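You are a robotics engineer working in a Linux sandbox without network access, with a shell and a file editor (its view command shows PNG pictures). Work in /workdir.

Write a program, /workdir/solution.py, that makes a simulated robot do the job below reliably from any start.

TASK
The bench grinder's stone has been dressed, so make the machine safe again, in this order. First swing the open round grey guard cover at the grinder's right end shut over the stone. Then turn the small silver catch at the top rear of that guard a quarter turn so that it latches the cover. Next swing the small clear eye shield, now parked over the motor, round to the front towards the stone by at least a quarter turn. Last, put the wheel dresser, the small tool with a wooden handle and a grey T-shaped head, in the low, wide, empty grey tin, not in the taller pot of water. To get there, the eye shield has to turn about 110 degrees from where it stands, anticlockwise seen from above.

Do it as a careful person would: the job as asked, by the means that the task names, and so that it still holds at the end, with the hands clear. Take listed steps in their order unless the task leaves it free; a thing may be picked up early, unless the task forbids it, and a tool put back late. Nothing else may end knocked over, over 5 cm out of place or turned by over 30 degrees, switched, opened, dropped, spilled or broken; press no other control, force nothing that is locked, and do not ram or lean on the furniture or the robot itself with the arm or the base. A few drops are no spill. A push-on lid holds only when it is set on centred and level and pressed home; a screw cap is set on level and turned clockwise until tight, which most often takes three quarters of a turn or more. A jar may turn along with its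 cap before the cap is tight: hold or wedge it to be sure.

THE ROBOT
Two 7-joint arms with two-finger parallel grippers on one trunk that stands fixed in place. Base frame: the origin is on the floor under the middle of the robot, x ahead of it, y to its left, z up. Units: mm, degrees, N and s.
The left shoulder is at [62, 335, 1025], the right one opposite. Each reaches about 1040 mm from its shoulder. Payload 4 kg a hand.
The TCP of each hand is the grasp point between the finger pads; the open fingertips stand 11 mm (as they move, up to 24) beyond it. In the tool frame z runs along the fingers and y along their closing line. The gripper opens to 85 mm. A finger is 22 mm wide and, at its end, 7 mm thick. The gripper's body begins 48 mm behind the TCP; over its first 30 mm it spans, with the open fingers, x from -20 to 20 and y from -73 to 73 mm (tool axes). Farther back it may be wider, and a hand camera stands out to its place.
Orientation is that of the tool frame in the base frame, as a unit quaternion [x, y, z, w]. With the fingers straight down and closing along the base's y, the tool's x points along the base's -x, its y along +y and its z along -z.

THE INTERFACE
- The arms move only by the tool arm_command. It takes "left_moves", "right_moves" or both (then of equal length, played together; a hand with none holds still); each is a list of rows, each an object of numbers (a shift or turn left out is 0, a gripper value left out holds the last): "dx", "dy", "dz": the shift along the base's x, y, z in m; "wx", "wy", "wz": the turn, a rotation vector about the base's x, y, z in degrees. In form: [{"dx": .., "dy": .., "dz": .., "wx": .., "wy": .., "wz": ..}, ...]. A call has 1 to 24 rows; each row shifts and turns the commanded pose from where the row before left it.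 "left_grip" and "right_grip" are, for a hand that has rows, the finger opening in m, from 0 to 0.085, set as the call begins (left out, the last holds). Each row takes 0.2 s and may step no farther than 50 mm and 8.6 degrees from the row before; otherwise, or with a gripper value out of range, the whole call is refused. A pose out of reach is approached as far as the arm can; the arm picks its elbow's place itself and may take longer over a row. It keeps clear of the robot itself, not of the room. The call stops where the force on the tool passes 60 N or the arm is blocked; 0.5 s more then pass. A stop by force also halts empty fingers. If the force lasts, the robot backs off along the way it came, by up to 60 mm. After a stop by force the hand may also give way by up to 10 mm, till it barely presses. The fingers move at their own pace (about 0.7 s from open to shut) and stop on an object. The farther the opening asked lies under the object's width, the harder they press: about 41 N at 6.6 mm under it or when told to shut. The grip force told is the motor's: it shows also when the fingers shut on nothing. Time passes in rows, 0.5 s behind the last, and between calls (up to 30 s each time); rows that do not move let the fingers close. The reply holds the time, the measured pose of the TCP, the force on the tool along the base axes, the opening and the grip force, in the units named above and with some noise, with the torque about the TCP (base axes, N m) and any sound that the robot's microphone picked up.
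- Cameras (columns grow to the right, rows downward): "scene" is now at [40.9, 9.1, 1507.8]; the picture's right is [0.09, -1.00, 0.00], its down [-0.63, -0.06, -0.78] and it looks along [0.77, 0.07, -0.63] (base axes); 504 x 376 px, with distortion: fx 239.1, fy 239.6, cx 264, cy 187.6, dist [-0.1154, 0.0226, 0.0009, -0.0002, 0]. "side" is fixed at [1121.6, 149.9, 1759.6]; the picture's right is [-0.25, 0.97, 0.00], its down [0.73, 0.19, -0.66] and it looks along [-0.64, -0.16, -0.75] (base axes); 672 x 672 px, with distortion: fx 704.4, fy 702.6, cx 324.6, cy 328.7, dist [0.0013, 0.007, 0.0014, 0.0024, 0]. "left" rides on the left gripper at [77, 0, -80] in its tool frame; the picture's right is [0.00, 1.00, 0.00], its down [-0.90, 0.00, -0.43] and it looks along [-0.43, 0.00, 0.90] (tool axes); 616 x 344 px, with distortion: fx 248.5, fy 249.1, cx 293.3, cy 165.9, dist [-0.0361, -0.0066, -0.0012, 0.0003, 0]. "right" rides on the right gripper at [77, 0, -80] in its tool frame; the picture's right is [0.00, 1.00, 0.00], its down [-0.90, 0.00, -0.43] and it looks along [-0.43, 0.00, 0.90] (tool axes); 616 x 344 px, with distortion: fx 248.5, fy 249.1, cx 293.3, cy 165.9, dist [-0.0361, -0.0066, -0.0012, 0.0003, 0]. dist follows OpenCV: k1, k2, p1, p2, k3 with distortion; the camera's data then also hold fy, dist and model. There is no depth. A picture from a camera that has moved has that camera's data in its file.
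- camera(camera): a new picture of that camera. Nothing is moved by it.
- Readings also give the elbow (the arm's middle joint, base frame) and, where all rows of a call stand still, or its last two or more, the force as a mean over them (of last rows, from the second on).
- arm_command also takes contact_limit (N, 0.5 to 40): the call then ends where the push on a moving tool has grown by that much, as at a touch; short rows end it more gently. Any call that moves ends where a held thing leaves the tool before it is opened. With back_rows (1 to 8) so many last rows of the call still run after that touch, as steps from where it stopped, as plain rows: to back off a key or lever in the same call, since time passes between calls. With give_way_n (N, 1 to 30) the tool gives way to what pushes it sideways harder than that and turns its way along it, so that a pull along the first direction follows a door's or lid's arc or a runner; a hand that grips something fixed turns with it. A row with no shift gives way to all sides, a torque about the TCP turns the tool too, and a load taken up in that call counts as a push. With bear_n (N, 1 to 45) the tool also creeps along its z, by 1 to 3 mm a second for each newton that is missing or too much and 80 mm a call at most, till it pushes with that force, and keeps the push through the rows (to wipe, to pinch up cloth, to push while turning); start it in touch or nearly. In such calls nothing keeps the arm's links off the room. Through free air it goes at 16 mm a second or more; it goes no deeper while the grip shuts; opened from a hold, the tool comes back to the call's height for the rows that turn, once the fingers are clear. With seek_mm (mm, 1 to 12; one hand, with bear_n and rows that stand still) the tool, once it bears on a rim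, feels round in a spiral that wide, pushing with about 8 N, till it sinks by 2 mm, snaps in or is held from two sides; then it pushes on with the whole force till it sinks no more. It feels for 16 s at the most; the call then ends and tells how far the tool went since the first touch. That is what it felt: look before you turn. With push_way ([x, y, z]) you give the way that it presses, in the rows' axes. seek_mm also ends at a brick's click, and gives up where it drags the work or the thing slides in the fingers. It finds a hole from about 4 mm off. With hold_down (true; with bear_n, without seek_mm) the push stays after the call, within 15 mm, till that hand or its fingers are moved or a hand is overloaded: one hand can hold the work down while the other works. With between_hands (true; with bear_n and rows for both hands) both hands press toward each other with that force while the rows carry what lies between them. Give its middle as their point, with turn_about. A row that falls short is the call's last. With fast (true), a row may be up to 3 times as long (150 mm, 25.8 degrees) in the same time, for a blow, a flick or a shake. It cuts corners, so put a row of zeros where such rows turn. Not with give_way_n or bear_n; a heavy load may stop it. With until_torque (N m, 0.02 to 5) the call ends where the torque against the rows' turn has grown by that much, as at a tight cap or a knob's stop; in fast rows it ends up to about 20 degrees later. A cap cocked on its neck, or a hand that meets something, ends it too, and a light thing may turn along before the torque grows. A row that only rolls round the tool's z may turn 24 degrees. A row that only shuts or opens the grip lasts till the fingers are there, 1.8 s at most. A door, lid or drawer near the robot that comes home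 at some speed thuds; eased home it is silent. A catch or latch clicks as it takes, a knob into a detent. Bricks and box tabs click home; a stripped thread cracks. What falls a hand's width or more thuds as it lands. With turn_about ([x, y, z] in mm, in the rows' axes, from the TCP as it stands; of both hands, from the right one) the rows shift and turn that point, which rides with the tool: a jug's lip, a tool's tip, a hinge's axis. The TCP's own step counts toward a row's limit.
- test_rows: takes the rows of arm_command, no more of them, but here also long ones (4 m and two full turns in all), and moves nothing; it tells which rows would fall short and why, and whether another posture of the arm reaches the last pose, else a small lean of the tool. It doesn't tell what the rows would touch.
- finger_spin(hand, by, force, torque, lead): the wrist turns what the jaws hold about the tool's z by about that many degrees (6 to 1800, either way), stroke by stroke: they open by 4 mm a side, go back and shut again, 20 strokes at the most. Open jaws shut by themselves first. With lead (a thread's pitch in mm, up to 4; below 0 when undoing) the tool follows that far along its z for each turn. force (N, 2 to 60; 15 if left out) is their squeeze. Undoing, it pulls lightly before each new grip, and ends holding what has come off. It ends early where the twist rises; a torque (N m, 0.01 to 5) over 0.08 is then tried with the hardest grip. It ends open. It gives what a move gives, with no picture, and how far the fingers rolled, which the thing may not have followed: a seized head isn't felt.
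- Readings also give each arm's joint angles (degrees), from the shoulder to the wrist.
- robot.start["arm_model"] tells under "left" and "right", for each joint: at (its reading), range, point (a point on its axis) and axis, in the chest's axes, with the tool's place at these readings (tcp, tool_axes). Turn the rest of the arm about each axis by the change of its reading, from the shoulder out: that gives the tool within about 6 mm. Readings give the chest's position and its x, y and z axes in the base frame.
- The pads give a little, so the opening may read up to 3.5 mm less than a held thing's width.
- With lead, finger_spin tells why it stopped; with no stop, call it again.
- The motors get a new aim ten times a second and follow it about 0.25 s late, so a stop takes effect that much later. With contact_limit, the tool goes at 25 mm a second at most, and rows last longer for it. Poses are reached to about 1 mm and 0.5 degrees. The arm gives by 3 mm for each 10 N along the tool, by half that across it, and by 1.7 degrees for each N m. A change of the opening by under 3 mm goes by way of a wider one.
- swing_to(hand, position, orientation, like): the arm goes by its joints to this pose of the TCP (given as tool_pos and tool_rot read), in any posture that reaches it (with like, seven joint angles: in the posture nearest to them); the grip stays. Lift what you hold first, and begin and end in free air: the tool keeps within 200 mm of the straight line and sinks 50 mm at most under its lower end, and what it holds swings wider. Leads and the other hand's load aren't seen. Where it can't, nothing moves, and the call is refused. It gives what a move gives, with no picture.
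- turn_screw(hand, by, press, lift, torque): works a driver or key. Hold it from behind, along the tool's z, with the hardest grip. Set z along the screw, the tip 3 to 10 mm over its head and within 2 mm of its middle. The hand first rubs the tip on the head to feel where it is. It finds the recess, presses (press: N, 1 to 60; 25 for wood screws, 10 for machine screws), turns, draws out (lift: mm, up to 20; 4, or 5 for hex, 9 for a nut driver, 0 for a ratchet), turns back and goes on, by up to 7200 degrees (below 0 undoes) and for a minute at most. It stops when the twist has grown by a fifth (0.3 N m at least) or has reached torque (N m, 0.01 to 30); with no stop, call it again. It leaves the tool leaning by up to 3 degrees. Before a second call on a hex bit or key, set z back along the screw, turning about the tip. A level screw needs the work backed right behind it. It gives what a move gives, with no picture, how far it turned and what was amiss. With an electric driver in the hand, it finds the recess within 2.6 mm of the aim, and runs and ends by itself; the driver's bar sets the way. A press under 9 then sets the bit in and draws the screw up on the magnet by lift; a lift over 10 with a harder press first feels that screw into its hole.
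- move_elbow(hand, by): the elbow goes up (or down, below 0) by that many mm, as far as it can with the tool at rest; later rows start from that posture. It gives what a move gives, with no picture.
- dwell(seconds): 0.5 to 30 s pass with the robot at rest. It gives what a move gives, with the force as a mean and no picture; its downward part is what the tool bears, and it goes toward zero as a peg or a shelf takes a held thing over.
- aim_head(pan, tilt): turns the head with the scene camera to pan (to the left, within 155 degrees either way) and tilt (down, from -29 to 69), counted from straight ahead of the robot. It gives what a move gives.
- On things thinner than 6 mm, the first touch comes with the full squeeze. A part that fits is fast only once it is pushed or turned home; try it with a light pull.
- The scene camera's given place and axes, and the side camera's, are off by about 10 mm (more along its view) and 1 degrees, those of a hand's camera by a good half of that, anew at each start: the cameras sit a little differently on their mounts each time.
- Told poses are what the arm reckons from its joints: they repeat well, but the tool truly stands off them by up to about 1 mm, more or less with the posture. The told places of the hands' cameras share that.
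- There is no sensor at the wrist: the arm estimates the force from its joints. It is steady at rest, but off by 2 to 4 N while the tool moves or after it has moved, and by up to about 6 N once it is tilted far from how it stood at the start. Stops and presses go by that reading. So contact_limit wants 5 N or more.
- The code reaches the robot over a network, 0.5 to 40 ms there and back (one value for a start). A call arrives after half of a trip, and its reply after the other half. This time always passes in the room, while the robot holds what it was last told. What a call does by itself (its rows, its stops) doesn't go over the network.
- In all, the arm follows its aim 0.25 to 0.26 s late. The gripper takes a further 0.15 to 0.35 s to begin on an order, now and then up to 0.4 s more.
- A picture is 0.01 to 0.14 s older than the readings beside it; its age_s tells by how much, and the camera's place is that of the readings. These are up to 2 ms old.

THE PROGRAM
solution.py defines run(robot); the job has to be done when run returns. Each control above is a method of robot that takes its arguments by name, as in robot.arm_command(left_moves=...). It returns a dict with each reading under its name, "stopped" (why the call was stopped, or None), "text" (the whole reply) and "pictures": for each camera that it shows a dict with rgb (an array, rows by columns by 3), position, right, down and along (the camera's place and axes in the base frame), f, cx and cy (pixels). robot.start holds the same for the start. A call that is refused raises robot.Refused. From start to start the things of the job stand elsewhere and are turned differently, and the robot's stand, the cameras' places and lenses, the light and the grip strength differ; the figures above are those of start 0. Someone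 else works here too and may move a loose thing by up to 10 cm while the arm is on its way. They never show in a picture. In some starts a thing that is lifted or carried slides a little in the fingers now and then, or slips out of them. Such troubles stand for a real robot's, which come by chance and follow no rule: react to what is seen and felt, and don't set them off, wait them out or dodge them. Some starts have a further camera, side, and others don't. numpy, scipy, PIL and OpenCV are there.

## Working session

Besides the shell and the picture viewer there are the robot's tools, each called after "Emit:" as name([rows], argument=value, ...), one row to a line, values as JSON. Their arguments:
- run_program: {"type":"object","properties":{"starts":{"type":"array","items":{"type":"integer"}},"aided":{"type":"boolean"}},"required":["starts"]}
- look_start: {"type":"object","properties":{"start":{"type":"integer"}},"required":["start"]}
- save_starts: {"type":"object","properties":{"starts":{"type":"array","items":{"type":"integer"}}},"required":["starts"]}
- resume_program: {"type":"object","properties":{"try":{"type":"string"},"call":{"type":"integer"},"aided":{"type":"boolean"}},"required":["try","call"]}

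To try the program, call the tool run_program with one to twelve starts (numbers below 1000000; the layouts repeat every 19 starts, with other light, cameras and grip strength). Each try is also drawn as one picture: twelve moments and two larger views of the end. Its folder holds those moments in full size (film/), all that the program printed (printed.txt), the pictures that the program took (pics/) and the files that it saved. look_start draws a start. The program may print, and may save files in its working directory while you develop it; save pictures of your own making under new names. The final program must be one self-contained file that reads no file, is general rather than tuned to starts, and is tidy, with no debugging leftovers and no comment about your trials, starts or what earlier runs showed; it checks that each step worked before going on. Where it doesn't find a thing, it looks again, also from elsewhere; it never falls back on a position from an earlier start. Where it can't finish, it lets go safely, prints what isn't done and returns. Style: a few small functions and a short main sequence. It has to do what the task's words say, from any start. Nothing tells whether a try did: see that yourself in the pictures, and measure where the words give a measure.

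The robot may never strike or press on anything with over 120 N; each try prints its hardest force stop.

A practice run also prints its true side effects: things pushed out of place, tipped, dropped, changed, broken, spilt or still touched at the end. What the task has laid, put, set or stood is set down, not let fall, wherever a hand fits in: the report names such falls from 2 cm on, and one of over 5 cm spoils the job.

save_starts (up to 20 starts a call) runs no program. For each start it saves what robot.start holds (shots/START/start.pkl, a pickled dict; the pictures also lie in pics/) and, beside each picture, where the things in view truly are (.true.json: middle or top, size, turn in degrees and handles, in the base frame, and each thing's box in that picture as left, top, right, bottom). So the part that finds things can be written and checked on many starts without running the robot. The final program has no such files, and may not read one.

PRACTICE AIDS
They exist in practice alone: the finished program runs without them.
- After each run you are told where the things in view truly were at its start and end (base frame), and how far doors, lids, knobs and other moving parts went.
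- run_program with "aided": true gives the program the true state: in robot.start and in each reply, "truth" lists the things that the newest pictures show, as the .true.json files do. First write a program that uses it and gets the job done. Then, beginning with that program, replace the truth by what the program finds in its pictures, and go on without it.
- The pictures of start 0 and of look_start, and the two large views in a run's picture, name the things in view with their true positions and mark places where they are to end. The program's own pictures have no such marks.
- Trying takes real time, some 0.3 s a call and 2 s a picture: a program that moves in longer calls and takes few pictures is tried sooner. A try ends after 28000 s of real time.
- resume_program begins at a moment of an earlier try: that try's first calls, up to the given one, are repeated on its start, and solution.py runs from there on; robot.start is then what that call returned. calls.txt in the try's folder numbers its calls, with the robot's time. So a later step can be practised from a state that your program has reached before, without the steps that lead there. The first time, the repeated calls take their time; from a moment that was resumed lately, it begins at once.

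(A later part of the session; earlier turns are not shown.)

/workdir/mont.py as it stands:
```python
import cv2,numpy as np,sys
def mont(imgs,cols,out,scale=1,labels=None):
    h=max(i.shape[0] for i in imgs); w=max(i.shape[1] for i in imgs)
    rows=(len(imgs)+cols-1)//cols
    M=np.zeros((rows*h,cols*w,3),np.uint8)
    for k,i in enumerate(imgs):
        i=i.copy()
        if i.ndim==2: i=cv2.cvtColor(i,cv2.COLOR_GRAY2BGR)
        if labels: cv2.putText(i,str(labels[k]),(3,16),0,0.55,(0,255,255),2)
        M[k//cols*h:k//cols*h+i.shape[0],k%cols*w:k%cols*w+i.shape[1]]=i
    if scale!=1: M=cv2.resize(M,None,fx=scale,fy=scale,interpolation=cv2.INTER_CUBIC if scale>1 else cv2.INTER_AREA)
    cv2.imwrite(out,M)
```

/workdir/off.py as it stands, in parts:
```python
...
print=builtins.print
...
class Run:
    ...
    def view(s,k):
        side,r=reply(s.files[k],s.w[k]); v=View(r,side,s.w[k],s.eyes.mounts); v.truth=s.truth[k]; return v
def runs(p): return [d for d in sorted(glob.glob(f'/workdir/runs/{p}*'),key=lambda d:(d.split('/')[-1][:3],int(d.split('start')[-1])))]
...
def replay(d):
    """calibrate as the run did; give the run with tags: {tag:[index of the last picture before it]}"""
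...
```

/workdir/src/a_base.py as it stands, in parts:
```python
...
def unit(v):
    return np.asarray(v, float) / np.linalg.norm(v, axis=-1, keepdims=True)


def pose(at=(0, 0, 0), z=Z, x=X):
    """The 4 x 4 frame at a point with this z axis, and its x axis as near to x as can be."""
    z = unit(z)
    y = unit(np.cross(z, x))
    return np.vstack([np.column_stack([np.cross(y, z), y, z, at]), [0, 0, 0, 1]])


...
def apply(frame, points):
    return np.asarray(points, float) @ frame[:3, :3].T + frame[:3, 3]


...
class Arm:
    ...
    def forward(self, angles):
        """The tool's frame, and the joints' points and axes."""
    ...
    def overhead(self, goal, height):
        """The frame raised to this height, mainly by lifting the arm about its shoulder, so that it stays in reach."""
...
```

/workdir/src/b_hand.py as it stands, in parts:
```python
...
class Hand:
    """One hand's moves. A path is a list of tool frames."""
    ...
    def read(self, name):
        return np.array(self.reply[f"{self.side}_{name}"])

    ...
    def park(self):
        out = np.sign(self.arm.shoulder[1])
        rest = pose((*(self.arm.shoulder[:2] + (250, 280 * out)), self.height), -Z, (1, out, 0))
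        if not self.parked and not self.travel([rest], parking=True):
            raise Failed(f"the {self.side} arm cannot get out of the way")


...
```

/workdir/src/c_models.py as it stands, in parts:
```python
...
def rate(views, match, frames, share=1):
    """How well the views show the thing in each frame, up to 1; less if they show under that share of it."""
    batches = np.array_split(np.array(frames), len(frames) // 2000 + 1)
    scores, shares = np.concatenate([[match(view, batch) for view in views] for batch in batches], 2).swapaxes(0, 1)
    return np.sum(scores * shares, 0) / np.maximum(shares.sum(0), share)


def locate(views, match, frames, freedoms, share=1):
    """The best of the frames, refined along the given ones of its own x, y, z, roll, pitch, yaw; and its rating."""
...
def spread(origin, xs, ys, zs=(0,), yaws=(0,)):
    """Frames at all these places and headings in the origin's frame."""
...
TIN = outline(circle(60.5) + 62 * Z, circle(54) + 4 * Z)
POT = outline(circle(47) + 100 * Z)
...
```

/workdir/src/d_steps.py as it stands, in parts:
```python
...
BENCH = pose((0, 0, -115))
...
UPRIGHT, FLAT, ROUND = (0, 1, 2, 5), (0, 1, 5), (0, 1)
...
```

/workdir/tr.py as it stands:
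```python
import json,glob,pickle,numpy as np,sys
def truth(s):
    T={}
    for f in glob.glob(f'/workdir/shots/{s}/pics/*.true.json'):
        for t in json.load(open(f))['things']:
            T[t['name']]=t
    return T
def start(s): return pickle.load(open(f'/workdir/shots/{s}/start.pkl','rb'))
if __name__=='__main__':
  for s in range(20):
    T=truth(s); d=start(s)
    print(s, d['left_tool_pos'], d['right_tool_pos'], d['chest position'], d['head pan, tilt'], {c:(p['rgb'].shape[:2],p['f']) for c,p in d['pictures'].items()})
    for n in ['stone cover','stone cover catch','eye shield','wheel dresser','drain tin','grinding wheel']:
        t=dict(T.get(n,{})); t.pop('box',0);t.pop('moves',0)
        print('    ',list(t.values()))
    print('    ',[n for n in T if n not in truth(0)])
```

```bash
cd /workdir && cat > t11.py <<'E'
from off import *
for d in runs('010')+runs('009'):
    r=replay(d); G=r.G
    for k in r.tags.get('TIN',[]):
        views=[r.view(k-1),r.view(k)]
        place=G@BENCH@pose((300,-160,0))
        around = spread(place, range(-240, 241, 3), range(-270, 271, 3))
        tin,score=locate(views,TIN,around,ROUND)
        sc=rate(views,POT,around); P=around[sc>0.42][:,:3,3]; s=sc[sc>0.42]
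        out=[]
        for i in np.argsort(-s):
            if all(np.linalg.norm(P[i]-q)>15 for q,_ in out): out.append((P[i],s[i]))
        print(d[-11:],k,'tin',apply(np.linalg.inv(G),tin[:3,3])[:2],[(apply(np.linalg.inv(G),q)[:2].round().tolist(),round(float(x),2)) for q,x in out])
E
python t11.py
```

```text
/010_start4 7 tin [ 310.8 -105.5] [([264.0, -250.0], 0.77), ([411.0, 56.0], 0.66), ([399.0, 38.0], 0.56), ([426.0, 71.0], 0.54), ([291.0, -121.0], 0.47)]
/010_start5 7 tin [ 353.8 -117. ] [([264.0, -253.0], 0.81), ([399.0, 38.0], 0.63), ([411.0, 56.0], 0.6), ([333.0, -127.0], 0.48), ([423.0, 68.0], 0.45)]
/010_start8 7 tin [ 354.2 -118.2] [([267.0, -253.0], 0.82), ([423.0, 65.0], 0.7), ([414.0, 50.0], 0.6), ([399.0, 35.0], 0.57)]
/010_start8 13 tin [ 354.2 -117. ] [([267.0, -253.0], 0.83), ([423.0, 68.0], 0.62), ([414.0, 53.0], 0.6), ([402.0, 38.0], 0.59), ([336.0, -130.0], 0.43)]
010_start10 7 tin [ 353.  -116.5] [([264.0, -253.0], 0.74), ([396.0, 38.0], 0.6), ([411.0, 56.0], 0.58), ([333.0, -118.0], 0.48)]
010_start15 7 tin [ 318.2 -109.5] [([267.0, -250.0], 0.78), ([399.0, 41.0], 0.61), ([411.0, 56.0], 0.6), ([303.0, -121.0], 0.51), ([423.0, 68.0], 0.46)]
010_start15 14 tin [ 318.2 -109.8] [([267.0, -250.0], 0.78), ([399.0, 41.0], 0.63), ([411.0, 56.0], 0.57), ([303.0, -121.0], 0.51), ([423.0, 68.0], 0.48), ([471.0, 98.0], 0.42)]
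010_start15 20 tin [ 318.2 -109.5] [([267.0, -250.0], 0.79), ([399.0, 41.0], 0.61), ([411.0, 56.0], 0.57), ([303.0, -118.0], 0.5), ([423.0, 68.0], 0.45)]
010_start15 30 tin [ 318.5 -109.5] [([267.0, -250.0], 0.79), ([399.0, 41.0], 0.6), ([411.0, 56.0], 0.59), ([303.0, -121.0], 0.51), ([423.0, 68.0], 0.46), ([318.0, -115.0], 0.42)]
010_start15 40 tin [ 319.  -109.5] [([267.0, -250.0], 0.78), ([399.0, 41.0], 0.62), ([411.0, 56.0], 0.59), ([303.0, -121.0], 0.51), ([423.0, 71.0], 0.48), ([318.0, -115.0], 0.43)]
010_start15 47 tin [ 318.5 -109.5] [([267.0, -250.0], 0.78), ([396.0, 38.0], 0.6), ([411.0, 56.0], 0.6), ([303.0, -121.0], 0.52), ([423.0, 68.0], 0.48)]
010_start16 7 tin [ 353.2 -116.8] [([264.0, -253.0], 0.85), ([423.0, 68.0], 0.69), ([411.0, 56.0], 0.67), ([399.0, 38.0], 0.62), ([333.0, -127.0], 0.46)]
010_start17 7 tin [ 324.  -107.8] [([264.0, -253.0], 0.81), ([411.0, 53.0], 0.66), ([423.0, 65.0], 0.62), ([399.0, 35.0], 0.59), ([309.0, -121.0], 0.44)]
010_start17 13 tin [ 325.2 -108.5] [([264.0, -253.0], 0.8), ([423.0, 65.0], 0.69), ([411.0, 53.0], 0.67), ([399.0, 35.0], 0.61), ([309.0, -121.0], 0.46)]
010_start19 7 tin [ 353.2 -115.8] [([264.0, -253.0], 0.82), ([399.0, 38.0], 0.56), ([411.0, 53.0], 0.53), ([420.0, 68.0], 0.46)]
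010_start19 14 tin [ 353.5 -116.8] [([264.0, -253.0], 0.82), ([399.0, 38.0], 0.59), ([411.0, 56.0], 0.54), ([423.0, 68.0], 0.45)]
010_start21 7 tin [ 321.  -116.5] [([264.0, -250.0], 0.8), ([399.0, 41.0], 0.61), ([411.0, 53.0], 0.55), ([303.0, -121.0], 0.47), ([321.0, -121.0], 0.42)]
010_start21 13 tin [ 321.  -116.5] [([264.0, -253.0], 0.78), ([399.0, 41.0], 0.62), ([411.0, 56.0], 0.56), ([303.0, -121.0], 0.47), ([318.0, -124.0], 0.43)]
010_start25 7 tin [ 320.5 -106. ] [([264.0, -253.0], 0.84), ([411.0, 53.0], 0.68), ([399.0, 35.0], 0.51), ([429.0, 68.0], 0.51), ([294.0, -124.0], 0.45), ([489.0, 89.0], 0.44)]
010_start25 14 tin [ 320.2 -106. ] [([264.0, -253.0], 0.84), ([411.0, 53.0], 0.67), ([426.0, 68.0], 0.52), ([396.0, 35.0], 0.5), ([294.0, -124.0], 0.45)]
/009_start1 7 tin [ 354.8 -118.8] [([267.0, -253.0], 0.73), ([423.0, 62.0], 0.55), ([399.0, 35.0], 0.55), ([411.0, 50.0], 0.53)]
/009_start1 14 tin [ 353.5 -119. ] [([267.0, -253.0], 0.7), ([411.0, 50.0], 0.59), ([420.0, 65.0], 0.54), ([399.0, 32.0], 0.53)]
/009_start1 23 tin [ 353.5 -118. ] [([267.0, -250.0], 0.79), ([411.0, 53.0], 0.59), ([399.0, 35.0], 0.57), ([423.0, 65.0], 0.53)]
/009_start3 7 tin [ 355.  -114.8] [([267.0, -250.0], 0.83), ([402.0, 41.0], 0.63), ([414.0, 56.0], 0.54), ([336.0, -124.0], 0.47), ([399.0, 59.0], 0.43), ([474.0, 101.0], 0.43)]
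/009_start3 16 tin [ 355. -114.] [([267.0, -250.0], 0.83), ([402.0, 41.0], 0.63), ([414.0, 56.0], 0.54), ([474.0, 98.0], 0.45), ([423.0, 71.0], 0.44)]
/009_start9 7 tin [ 353.  -116.5] [([264.0, -250.0], 0.76), ([399.0, 41.0], 0.63), ([414.0, 56.0], 0.55), ([333.0, -121.0], 0.45)]
/009_start9 13 tin [ 353.2 -116.2] [([264.0, -250.0], 0.76), ([399.0, 38.0], 0.63), ([414.0, 56.0], 0.53), ([333.0, -121.0], 0.45)]
/009_start9 22 tin [ 352.2 -116.2] [([264.0, -250.0], 0.79), ([399.0, 38.0], 0.63), ([414.0, 56.0], 0.54)]
009_start16 7 tin [ 353.2 -116.3] [([264.0, -253.0], 0.86), ([423.0, 68.0], 0.7), ([411.0, 56.0], 0.66), ([399.0, 38.0], 0.64), ([333.0, -127.0], 0.45)]
009_start16 12 tin [ 353.2 -116.5] [([264.0, -253.0], 0.85), ([420.0, 68.0], 0.74), ([411.0, 56.0], 0.69), ([399.0, 38.0], 0.64), ([333.0, -127.0], 0.45)]
009_start16 17 tin [ 353.2 -116.5] [([264.0, -253.0], 0.86), ([420.0, 68.0], 0.69), ([411.0, 56.0], 0.65), ([399.0, 38.0], 0.63), ([333.0, -127.0], 0.45)]
009_start16 22 tin [ 351.5 -116.2] [([264.0, -253.0], 0.87), ([399.0, 38.0], 0.66), ([420.0, 68.0], 0.65), ([411.0, 53.0], 0.63), ([333.0, -127.0], 0.44)]
009_start16 27 tin [ 352.  -116.2] [([264.0, -253.0], 0.87), ([423.0, 68.0], 0.71), ([411.0, 56.0], 0.65), ([399.0, 38.0], 0.63), ([333.0, -127.0], 0.44)]
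009_start16 32 tin [ 353.5 -116.3] [([264.0, -253.0], 0.86), ([420.0, 68.0], 0.66), ([411.0, 56.0], 0.65), ([399.0, 38.0], 0.64), ([333.0, -127.0], 0.45)]
009_start18 7 tin [ 354.2 -117.2] [([267.0, -253.0], 0.79), ([411.0, 56.0], 0.62), ([399.0, 38.0], 0.59), ([423.0, 68.0], 0.51), ([336.0, -127.0], 0.45)]
009_start18 16 tin [ 354.8 -116.5] [([267.0, -253.0], 0.8), ([411.0, 56.0], 0.6), ([399.0, 38.0], 0.58), ([423.0, 68.0], 0.48)]
009_start26 7 tin [387.8 -84.5] [([267.0, -253.0], 0.82), ([399.0, 38.0], 0.64), ([411.0, 56.0], 0.59), ([423.0, 68.0], 0.54), ([366.0, -97.0], 0.45)]
009_start26 16 tin [388.8 -84.8] [([267.0, -253.0], 0.81), ([399.0, 38.0], 0.63), ([411.0, 56.0], 0.63), ([423.0, 68.0], 0.57)]
```

```bash
cd /workdir && ls runs/010_start15 runs/010_start15/film; tail -5 runs/010_start15/calls.txt | cut -c1-300; cat runs/010_start15/printed.txt; sed -n 85,100p runs/010_start19/log.txt | cut -c1-200; sed -n 125,150p runs/010_start25/log.txt | cut -c1-200
```

```text
runs/010_start15:
calls.txt
film
film.png
log.txt
pics
printed.txt
solution.py
truth.jsonl

runs/010_start15/film:
00_0s.png
01_24s.png
02_46s.png
03_69s.png
04_96s.png
05_117s.png
06_154s.png
07_185s.png
08_219s.png
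09_263s.png
10_327s.png
11_370s.png
260 361.8 s test_rows
261 363.5 s arm_command
262 363.5 s camera
263 367.8 s arm_command
264 369.8 s arm_command
Stopped: the dresser has come down on something else. Not done: put the dresser in the tin.
retries: ['the dresser has not come up with the fingers', 'the dresser is not where it was seen', 'the tin is out of reach', 'the tin is out of reach', 'the right arm met something on its way', 'the dresser has come down on something else']
  look right None [([486.0, -275.0, 869.0], 60.0, 0), ([823.0, -96.0, 891.0], -90.0, 0)]
LOW 0.75 at [ 486.3 -274.5  869. ] 60.5 err [ 0.6 -0.   0.   0.   0.   0.5]
  r move 125.5 [  13.  -303.6  -89.4] err 0.4 0.1 F [0.4, -0.6, 2.2] w 39.9 0.1 q [   6   26    0  104    0   49 -126]   [-0.0, -0.0, 111.5]
  r grip 126.8 [  13.2 -303.7  -88.1]  F [0.6, -0.5, 1.4] w 17.6 24.2 q [   6   26    0  104    0   49 -126]   [-0.0, -0.0, 111.5]
  r move 127.9 [  12.9 -303.7   11.4] err 0.4 0.2 F [1.1, 0.2, -0.8] w 17.6 23.9 q [   7   19    0   95    0   66 -126]   [-0.0, -0.0, 111.5]
  look right None [([486.0, -275.0, 969.0], 60.0, 0), ([823.0, -96.0, 891.0], -90.0, 0)]
HELD 0.68 at [ 486.8 -274.1  969.4] 60.4 err [ 1.2 -0.2  0.4 -0.   0.2  0.4]
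  r move 129.7 [ -24.  -309.2  234.5] err 1.0 0.3 F [2.0, 0.3, -0.7] w 17.6 23.5 q [   6  -11    0   93    0   68 -125]   [-0.0, -0.0, 111.5]
  r swing [ 14  37   0  44 -12  50  20] 133.2 [ 112.2 -254.5  262.3] err 282.0 102.7 F [3.0, 1.1, -0.1] w 0.0 18.7 q [ 10  20   0  49   0  94 -80] stopped (right hand): the held thing left the tool; t
FAILED the right arm met something on its way
  r swing [23 20  0 65 12 59 -9] 137.6 [ 200.3 -153.3  234.4] err 0.3 0.1 F [1.6, -0.2, 0.3] w 0.0 18.1 q [22 20 -2 65 13 58 -9]   [-0.0, -0.0, 111.5]
down right 60 0
  r grip 139.3 [ 200.3 -153.3  234.4]  F [1.7, -0.4, 0.3] w 85.3 0.2 q [22 20 -2 65 13 58 -9]   [-0.0, -0.0, 111.5]
  r move 140.2 [ 212.1 -150.   186.4] err 0.7 0.2 F [2.1, 0.7, 1.1] w 85.3 0.0 q [21 24 -2 65 12 59 -9]   [-0.0, -0.0, 111.5]
  look right None [([572.0, -261.0, 869.0], 94.0, 0), ([823.0, -96.0, 891.0], -90.0, 0)]
  r move 141.3 [ 231.4 -220.9  185.8] err 0.4 0.2 F [2.1, -0.2, 1.3] w 85.3 0.1 q [ 2 24 -8 64 -7 58  7]   [-0.0, -0.0, 111.5]
  l move 187.1 [  47.9 -262.7  -59.8] err 1.3 0.3 F [-2.4, 1.2, 0.4] w 40.3 0.0 q [ 22  64  -2  26 -12  92 136]   [-0.0, -0.0, 110.9]
  look left None [([672.0, 8.0, 869.0], 23.0, 0), ([942.0, 167.0, 891.0], 105.0, 0)]
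LOW 0.76 at [672.1   8.4 868.2] 22.5 err [ 0.2  0.3 -0.8  0.   0.  -0.5]
  l move 188.6 [  48.  -262.6  -85.7] err 0.8 0.3 F [-1.6, 1.5, 1.5] w 40.3 0.0 q [ 22  64  -2  30 -11  88 137]   [-0.0, -0.0, 110.9]
  l grip 189.9 [  47.9 -262.6  -85.8]  F [-1.8, 1.2, 1.6] w 17.9 26.2 q [ 22  64  -2  30 -11  88 137]   [-0.0, -0.0, 110.9]
  l move 191.2 [  58.1 -268.8   13.8] err 0.6 0.3 F [-1.4, 0.6, -2.3] w 17.9 26.0 q [ 21  56  -3  30 -11  88 136]   [-0.0, -0.0, 110.9]
  look left None [([685.0, 2.0, 969.0], 23.0, 8), ([942.0, 167.0, 891.0], 105.0, 0)]
HELD 0.75 at [685.3   2.  968.8] 22.6 err [  0.3  -0.1  -0.2  -6.2 -13.1  -1.1]
  l move 193.1 [  38.2 -257.4  234.1] err 1.0 0.3 F [-0.1, 2.0, -2.0] w 17.9 25.4 q [ 20  38  -3  30 -14  88 137]   [-0.0, -0.0, 110.9]
  refused [ 19.5  37.6  -2.9  29.8 -14.   88.  136.9] [  8.3  49.7   0.   27.3 -10.4  44.6  24.9]
  l move 197.4 [ 315.8 -111.5  235.5] err 1.2 0.1 F [-1.6, 2.7, -1.4] w 17.9 26.2 q [ 12  50  15  27 -26  46  29]   [-0.0, -0.0, 110.9]
  l move 199.7 [ 334.8 -114.    59. ] err 3.2 0.1 F [0.1, 1.3, -1.6] w 17.9 25.6 q [ 12  61  16  28 -28  46  30]   [-0.0, -0.0, 110.9]
  look left None [([963.0, 158.0, 1015.0], 148.0, 37), ([942.0, 167.0, 891.0], 105.0, 0)]
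  l move 205.8 [ 330.5 -113.4  -28.8] err 25.2 1.2 F [0.3, 2.9, -1.5] w 17.9 26.0 q [ 12  66  16  28 -27  46  29]   [-0.0, -0.0, 110.9]
  l move 207.7 [ 329.7 -112.8  -47.3] err 6.8 0.3 F [-1.3, 1.2, 4.4] w 17.9 25.7 q [ 12  68  16  27 -27  46  30]   [-0.0, -0.0, 110.9]
  look left None [([956.0, 160.0, 908.0], 149.0, 30), ([943.0, 167.0, 891.0], 105.0, 0)]
RIM 0.64 at [941.2 164.4 859.2] -0.5 err [-1.8 -2.6]
  l grip 209.3 [ 329.6 -112.8  -47.4]  F [0.5, 0.3, -0.1] w 36.1 0.0 q [ 12  68  16  27 -27  46  30]   [-0.0, -0.0, 110.9]
  l move 211.4 [ 333.7 -113.4   61.7] err 1.3 0.2 F [0.0, 1.9, -0.4] w 36.1 0.0 q [ 12  61  15  27 -26  46  29]   [-0.0, -0.0, 110.9]
  l move 213.0 [ 315.1 -109.9  233.7] err 1.4 0.3 F [-0.1, 1.7, -0.4] w 36.1 0.0 q [ 12  50  14  27 -25  46  29]   [-0.0, -0.0, 110.9]
  l swing [  4  34   0  47 -13  55   8] 214.9 [194.9 -44.9 234.6] err 0.2 0.2 F [1.1, 1.4, 0.7] w 36.1 0.1 q [  4  33   0  48 -13  54   8]   [-0.0, -0.0, 110.9]
down left 120 0
  l grip 216.4 [195.  -44.8 234.4]  F [0.9, 1.6, 1.5] w 85.1 0.1 q [  4  33   0  48 -13  54   8]   [-0.0, -0.0, 110.9]
  l move 217.4 [205.8 -47.1 185. ] err 1.0 0.2 F [-0.5, 1.7, 1.1] w 85.1 0.0 q [  4  37   0  47 -12  55   8]   [-0.0, -0.0, 110.9]
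  look left None [([956.0, 160.0, 908.0], 149.0, 30), ([943.0, 167.0, 891.0], 105.0, 0)]
  l move 218.3 [ 192.6 -116.2  184.4] err 2.2 0.3 F [0.4, 1.8, -0.7] w 85.1 0.1 q [21 37 10 48  3 54 -3]   [-0.0, -0.0, 110.9]
```

```bash
cd /workdir && for d in runs/008* runs/009* runs/010*; do grep -A3 "refused" $d/log.txt | awk -v d=${d:5} '/refused/{print d, $0; next} /move/{sub(/F \[[^]]*\]/,""); print "     ", substr($0,1,110)}' ; done | sed 's/  */ /g'; grep -rh "efused" runs/00[1-7]*/printed.txt runs/00[1-7]*/log.txt 2>/dev/null | cut -c1-250 | sort | uniq -c | sort -rn | head -8
```

```text
008_start13 refused [ 17.1 23.7 -7.4 84.3 -74.5 56.5 108.2] [ 17.1 45.3 0. 74. 74.5 -79. 5.7]
 r move 59.1 [ 39.6 -74.6 234.4] err 0.5 0.7 w 0.0 19.5 q [ -10 88 -112 73 27 30 124] [-0.0, 90.0
008_start13 refused [ 10.6 23.5 2.7 50.7 15. 90.5 -144.6] [27.6 57.9 0. 21.6 -3. 28.9 3.3]
 r move 143.4 [337.3 -98.1 233.4] err 1.0 0.2 w 17.7 25.1 q [ 23 60 -27 21 31 30 -7] [-0.0, -0.0, 111
 r move 144.9 [352. -87.9 52.8] err 11.4 0.5 w 17.7 24.8 q [ 24 71 -28 20 34 30 -8] [-0.0, -0.0, 11
009_start1 refused [ 3.6 20. -8.9 90. -73. 66.8 115.9] [ 7.4 43. 0. 78.3 80.1 -87.9 7.4]
 r move 57.3 [100.4 -88.9 257.4] err 67.6 14.2 w 0.0 32.7 q [ -21 89 -117 78 41 26 116] [-0.0, 90
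 r move 59.0 [ 39.6 -71.8 233.7] err 0.6 0.3 w 0.0 33.9 q [ -19 92 -120 77 35 40 119] [-0.0, 90.0
009_start16 refused [-31.3 -11.3 -3.7 133.9 -92.7 66.7 130.5] [-30.2 22.1 0. 132. 71.2 -97.2 40.7]
 r move 62.1 [ 127.6 -108.1 234.6] err 93.9 22.8 w 0.0 23.4 q [-10 17 27 134 57 -90 42] [-0.0, 90.0, 
 r move 63.3 [ 35.9 -86.8 234.4] err 0.8 0.5 w 0.0 23.8 q [ -13 23 22 133 70 -106 38] [-0.0, 90.0
009_start18 refused [ 2.8 19.7 -10.2 90.3 -72.7 66.1 115.7] [ 7.4 42.9 0. 78.6 80.1 -88. 7.6]
 r move 60.0 [129.2 -96.9 270.4] err 101.1 21.4 w 0.0 31.4 q [ -22 88 -115 79 48 19 111] [-0.0, 9
 r move 61.8 [ 38.6 -72.2 233.7] err 0.9 0.3 w 0.0 31.5 q [ -18 93 -122 77 39 41 116] [-0.0, 90.0
009_start26 refused [-53.1 -13.2 7.8 138.4 104.1 -92.5 -39.5] [ -49.9 21.4 0. 134.5 89.8 -106.3 44.8]
 r move 70.7 [ 29.2 -87.2 233. ] err 1.6 0.3 w 0.0 31.7 q [ -49 22 1 135 90 -107 45] [-0.0, 90.0
009_start26 refused [-90.5 -9.1 13.8 94.4 -30.1 108.1 145.7] [-64.6 -43.1 0. 120.5 -12.8 52.2 134.1]
 r move 136.6 [ 16.9 -396.7 235. ] err 0.6 0.3 w 85.1 0.1 q [-85 -43 -2 120 -30 59 155] [-0.0, -0.0, 1
 r move 139.0 [ 34.7 -399.3 11.4] err 1.1 0.2 w 85.1 0.0 q [-96 -17 -30 134 -20 41 145] [-0.0, -0.0, 1
009_start3 refused [ 3.9 19.9 -8.8 90. -72.9 66.7 115.7] [ 7.5 42.9 0. 78.5 80.1 -87.9 7.5]
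 r move 59.4 [ 98.7 -87.2 257.9] err 67.1 14.3 w 0.0 17.0 q [ -21 90 -117 79 42 26 115] [-0.0, 90
 r move 61.1 [ 38.1 -71. 234.2] err 0.3 0.2 w 0.0 17.3 q [ -18 93 -122 77 38 40 117] [-0.0, 90.0
009_start3 refused [ 21.6 18.2 30.9 58.5 -7.3 90.5 -163.9] [ 18.1 50.8 0. 32.9 -19.3 30.1 23.4]
 r move 153.9 [ 301.4 -168.8 233.8] err 71.9 36.5 w 17.6 29.9 q [ 15 44 -7 38 -2 42 -22] [-0.0, -0.0
 r move 156.2 [ 349.9 -115.1 235. ] err 0.8 0.2 w 17.6 29.9 q [ 14 52 -17 32 3 30 14] [-0.0, -0.0, 
 r move 158.6 [ 367.4 -107.9 57.6] err 2.2 0.1 w 17.6 29.9 q [ 15 63 -15 32 3 30 14] [-0.0, -0.0, 
009_start9 refused [ 26.5 31.6 -9.7 71.4 -68.4 48.7 96.7] [ 26. 51.2 0. 61.6 71.9 -69.9 0.3]
 r move 63.5 [ 42.6 -71.6 233.8] err 1.9 0.3 w 0.0 33.2 q [ 4 88 -114 60 34 30 122] [-0.0, 90.0
010_start10 refused [ 41.9 30. -8.7 74.3 -71. 35.1 92.2] [ 39. 47.3 0. 70.7 60.8 -61.5 9.6]
 r move 63.5 [ 46. -74. 234.6] err 1.0 0.1 w 0.0 28.9 q [ 12 85 -105 69 40 10 109] [-0.0, 90.0
010_start15 refused [ -1.2 5.6 -4.9 111.5 -78.2 73.4 128. ] [ 2.6 32.1 0. 102.6 82.2 -95.1 21.8]
 r move 57.7 [ 135.9 -100.8 246.9] err 106.4 23.4 w 0.0 33.6 q [ -38 81 -106 102 53 5 98] [-0.0
 r move 59.0 [ 33.4 -73.8 234.1] err 0.7 0.3 w 0.0 33.6 q [ -31 95 -120 101 41 29 108] [-0.0, 90.0
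010_start16 refused [-31.4 -12.1 -3.9 133.5 -92. 66. 129.4] [-30.2 22. 0. 132.1 71.2 -97.1 40.6]
 r move 67.4 [ 96.5 -100.1 234.4] err 62.0 15.1 w 0.0 23.4 q [-14 18 22 133 62 -94 40] [-0.0, 90.0, 
 r move 68.3 [ 35.5 -86.5 234.2] err 0.8 0.7 w 0.0 22.9 q [ -16 22 18 133 70 -104 38] [-0.0, 90.0
010_start17 refused [ 11.4 15.5 -8. 97.9 -78.9 60.2 117.6] [ 13.3 38.6 0. 88.8 75.3 -84.9 13.8]
 r move 60.6 [ 37.5 -76.2 232.6] err 1.8 0.4 w 0.0 35.0 q [ -19 90 -112 88 31 24 119] [-0.0, 90.0
010_start19 refused [-11.2 4.7 -5.6 112.5 -74.9 80.8 131.4] [ -4. 31.6 0. 103. 86.9 -99.4 22.6]
 r move 55.7 [ 221.4 -169.2 247.8] err 212.8 47.8 w 0.0 19.7 q [-50 62 -90 104 32 -14 111] [-0.0, 90.0,
 r move 57.7 [ 31.3 -75. 233.4] err 1.3 0.2 w 0.0 18.8 q [ -38 94 -118 102 29 33 118] [-0.0, 90.0
010_start21 refused [ 24.7 46.1 -13.2 64.1 -92.9 54. 120.1] [ 27.9 62.7 0. 35.9 -102.3 64. 165. ]
 r move 58.7 [ 45.3 -71.4 234.6] err 1.1 0.3 w 0.0 17.0 q [ 25 64 -13 35 -91 60 165] [-0.0, 90.0, 0.0]
010_start21 refused [ 23.1 63.8 -17. 35.4 -87.8 59.3 73.5] [-48.3 10.5 0. 64.8 0. 104.8 3.3]
 r move 79.0 [-121.8 -871. 234.7] err 215.4 37.5 w 20.0 0.1 q [-14 17 30 61 -28 99 24] [-0.0, -0.0,
 r move 80.7 [-304.4 -983.4 234.2] err 1.0 0.3 w 20.0 0.1 q [-19 11 40 66 -8 105 11] [-0.0, -0.0, 0.
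010_start25 refused [ 19.6 35.1 -6.6 73.8 -84.1 58.8 113.9] [ 31.9 56.1 30. 54.7 -124.3 85.4 169.1]
 r move 56.8 [ 42.3 -73.5 235.7] err 0.6 0.1 w 0.0 18.8 q [ 18 55 -6 54 -100 71 175] [-0.0, 90.0
010_start25 refused [ 19.5 37.6 -2.9 29.8 -14. 88. 136.9] [ 8.3 49.7 0. 27.3 -10.4 44.6 24.9]
 l move 197.4 [ 315.8 -111.5 235.5] err 1.2 0.1 w 17.9 26.2 q [ 12 50 15 27 -26 46 29] [-0.0, -0.0, 
 l move 199.7 [ 334.8 -114. 59. ] err 3.2 0.1 w 17.9 25.6 q [ 12 61 16 28 -28 46 30] [-0.0, -0.0, 
010_start4 refused [ 14.7 24.4 -11.4 83.1 -72. 55.5 106.8] [ 17.3 45.7 0. 73.2 74.6 -79. 5.4]
 r move 61.7 [ 41.4 -72.4 233.1] err 1.8 0.2 w 0.0 18.6 q [ -9 89 -114 72 32 31 122] [-0.0, 90.0
010_start4 refused [ 20.9 29.2 -0.1 40.1 17.5 103.2 -135.4] [28.1 51.7 0. 30.9 -2.5 29.4 2.9]
 r move 150.8 [ 307.2 -106.9 233.5] err 0.8 0.2 w 17.6 23.5 q [ 22 54 -25 30 30 31 -10] [-0.0, -0.0, 
 r move 152.3 [323.1 -97.6 53.7] err 5.4 0.2 w 17.6 23.7 q [ 22 64 -25 31 32 30 -11] [-0.0, -0.0, 108
010_start5 refused [ 9.9 15.7 -9.9 97.5 -78.2 59.9 117. ] [ 13.4 38.7 0. 88.6 75.2 -84.9 13.7]
 r move 61.5 [ 37.9 -74.5 233.8] err 1.1 0.2 w 0.0 24.1 q [ -19 89 -112 87 31 25 118] [-0.0, 90.0
010_start8 refused [ 12.6 15.7 -6.4 97.1 -78.7 60.8 117.4] [ 13.4 39.1 0. 87.8 75.4 -84.9 13.4]
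 r move 60.5 [ 39.6 -74.4 232.9] err 1.5 0.3 w 0.0 28.9 q [ -18 90 -114 87 35 26 116] [-0.0, 90.0
      1   refused it found no way there; nothing moved [ 20.8  65.9 -30.   33.9 -75.7  54.8 164.1]
      1   refused it found no way there; nothing moved [ 15.9  71.4 -60.   33.4 -44.4  46.4 158.3]
      1   refused it found no way there; nothing moved [  35.7   64.2   30.    35.5 -126.2   72.6  160.1]
      1   refused it found no way there; nothing moved [  28.    63.3    0.    34.6 -101.9   64.1  164.3]
      1   refused [-53.7 -13.2   6.4 138.  -76.   92.3 140.4] [ -49.7   21.4    0.   134.1   89.7 -106.1   44.4]
      1   refused [-39.4  12.  -58.1  71.6  13.8  83.6 170.2] [  41.2   50.4    0.    27.  -122.7  -82.1   86.9]
      1   refused [-29.   -3.7  10.3  93.3 -16.5  53.8  17.3] [-68.7 -42.8   0.  120.2 -16.6  53.5 139.5]
      1   refused [ 19.7  37.   -3.3  31.4 -13.8  86.4 132.5] [ 8.4 50.1  0.  25.8 -9.3 46.3 23.6]
```

```bash
cd /workdir && cp solution.py sol_dev_backup.py && cat src/a_base.py src/b_hand.py src/c_eyes.py src/c_models.py src/d_steps.py src/dev.py > solution.py && cat >> solution.py <<'E'

def run(robot):
    h=Hand(robot,'right',None); l=Hand(robot,'left',None); h.other=l; l.other=h; l.park()
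    print(h.arm.low,h.arm.high)
    def sw(q,like=True,up=0):
        q=np.array(q,float); F=h.arm.overhead(h.arm.forward(q)[0],h.height+up)
        try:
            h.reply=robot.swing_to(hand='right',position=F[:3,3].tolist(),orientation=Rotation.from_matrix(F[:3,:3]).as_quat().tolist(),**({'like':q.tolist()} if like else {}))
            h.aim=h.tool
            return ' '.join(str(int(round(x))) for x in h.read('joint angles'))+' z%.0f'%F[2,3]
        except robot.Refused as e: return 'NO'
    cases=[([-1.2,5.6,-4.9,111.5,-78.2,73.4,128.],[2.6,32.1,0.,102.6,82.2,-95.1,21.8]),
           ([-1.2,5.6,-4.9,111.5,-78.2,73.4,128.],[2.6,32.1,0.,102.6,-97.8,95.1,21.8]),
           ([24.7,46.1,-13.2,64.1,-92.9,54.,120.1],[27.9,62.7,0.,35.9,-102.3,64.,165.]),
           ([23.1,63.8,-17.,35.4,-87.8,59.3,73.5],[-48.3,10.5,0.,64.8,0.,104.8,3.3]),
           ([20.9,29.2,-0.1,40.1,17.5,103.2,-135.4],[28.1,51.7,0.,30.9,-2.5,29.4,2.9])]
    for a,b in cases:
        a,b=np.array(a),np.array(b)
        P=np.array([h.arm.forward(q)[0][:3,3] for q in np.linspace(a,b,21)]); d=unit(P[-1]-P[0])
        print('case sink %.0f off %.0f'%(min(P[0,2],P[-1,2])-P[:,2].min(),np.linalg.norm(P-np.linspace(P[0],P[-1],21),axis=1).max()))
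        sw([0,10,0,70,-30,80,60])
        print(' from',sw(a))
        r=sw(b); print(' direct',r)
        if r=='NO':
            print(' split',[sw(q) for q in np.linspace(a,b,5)[1:]])
E
```

```text
(no output)
```

Emit:
run_program(starts=[21], aided=true)

```text
start 21: the program ran to its end; ended at 95 s after 28 calls; force stops 0; side effects: none; picture: runs/011_start21/film.png
truly, at the start (base frame, mm): stone cover middle [711.0, 282.0, 975.0], turned to 85.0 degrees (shut 0.0, open 85.0); stone cover catch middle [683.0, 364.0, 1054.0], turned to 90.0 degrees (shut 0.0, open 90.0); eye shield middle [613.0, 464.0, 1087.0], turned to 0.0 degrees (shut 0.0, open 125.0); wheel dresser middle [615.0, 16.0, 869.0], turned 179.0 degrees; drain tin middle [941.0, 254.0, 891.0], turned 1.0 degrees; tool rest middle [529.0, 411.0, 966.0], slid to 0.0 (shut 0.0, open 16.0); grinding wheel middle [619.0, 397.0, 975.0], turned to 0.0 degrees (shut 0.0, open 360.0); grinder switch middle [556.0, 522.0, 897.0], turned to -13.0 degrees (shut -13.0, open 13.0)
truly, at the end (base frame, mm): stone cover middle [711.0, 282.0, 975.0], turned to 85.0 degrees (shut 0.0, open 85.0); stone cover catch middle [683.0, 364.0, 1054.0], turned to 90.0 degrees (shut 0.0, open 90.0); eye shield middle [613.0, 464.0, 1087.0], turned to 0.0 degrees (shut 0.0, open 125.0); wheel dresser middle [615.0, 16.0, 869.0], turned 179.0 degrees; drain tin middle [941.0, 254.0, 891.0], turned 1.0 degrees; quench pot middle [885.0, 120.0, 910.0], turned -90.0 degrees; jack ram middle [1116.0, 140.0, 951.0], slid to -0.0 (shut 0.0, open 70.0); jack pump lever middle [1078.0, 159.0, 919.0], turned to -0.0 degrees (shut -8.0, open 40.0); flat steel bar middle [935.0, 15.0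, 863.0], turned -18.0 degrees; plaited rope middle [882.0, 384.0, 949.0]; centre punch middle [885.0, -50.0, 866.0], turned -32.0 degrees; tool rest middle [529.0, 411.0, 966.0], slid to 0.0 (shut 0.0, open 16.0); right bit case catch middle [851.0, 420.0, 983.0], turned to -0.0 degrees (shut 0.0, open 70.0); jack release valve middle [1051.0, 143.0, 869.0], turned to 0.0 degrees (shut 0.0, open 180.0); wire wheel middle [620.0, 644.0, 975.0], turned to 0.0 degrees (shut 0.0, open 360.0); bottle jack middle [1110.0, 143.0, 912.0], turned -115.0 degrees
truly, parts that move: stone cover turns from 0 (shut) to 85 (open) degrees: 85 at the start, 85 to 85 on the way, 85 at the end; stone cover catch turns from 0 (shut) to 90 (open) degrees: 90 at the start, 90 to 90 on the way, 90 at the end; eye shield turns from 0 (shut) to 125 (open) degrees: 0 at the start, 0 to 0 on the way, 0 at the end; tool rest slides from 0 (shut) to 16 (open) mm: 0 at the start, 0 to 0 on the way, 0 at the end; grinding wheel turns from 0 (shut) to 360 (open) degrees: 0 at the start, 0 to 0 on the way, 0 at the end; grinder switch turns from -13 (shut) to 13 (open) degrees: -13 at the start, -13 to -13 on the way, -13 at the end; wire wheel turns from 0 (shut) to 360 (open) degrees: 0 at the start, 0 to 0 on the way, 0 at the end; wire wheel cover turns from 0 (shut) to 85 (open) degrees: 0 at the start, 0 to 0 on the way, 0 at the end
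[-175. -126. -175.    2. -175. -117. -175.] [175. 126. 175. 145. 175. 117. 175.]
case sink 183 off 405
 from -4 6 -8 111 -78 73 128 z1209
 direct NO
 split ['-8 -8 -5 109 -51 37 112 z1209', '-1 10 -4 107 4 -11 73 z1209', '2 26 -1 105 42 -53 48 z1222', '1 32 -2 103 83 -94 22 z1209']
case sink 0 off 11
 from -3 6 -7 111 -78 73 128 z1209
 direct NO
 split ['-3 12 -7 109 -83 78 101 z1214', '1 19 -2 107 -88 85 75 z1217', '1 25 -2 105 -93 89 48 z1216', '2 32 -2 103 -97 94 22 z1210']
case sink 0 off 17
 from 24 46 -16 64 -91 53 120 z1209
 direct NO
 split ['25 50 -12 57 -94 56 131 z1213', '26 54 -8 50 -97 58 143 z1214', '26 59 -6 43 -98 61 154 z1213', '27 63 -2 36 -100 63 165 z1210']
case sink 36 off 215
 from NO
 direct -48 10 1 65 0 105 4 z1209
case sink 30 off 51
 from 22 29 2 40 16 103 -135 z1209
 direct 28 52 -2 31 1 29 1 z1210
```

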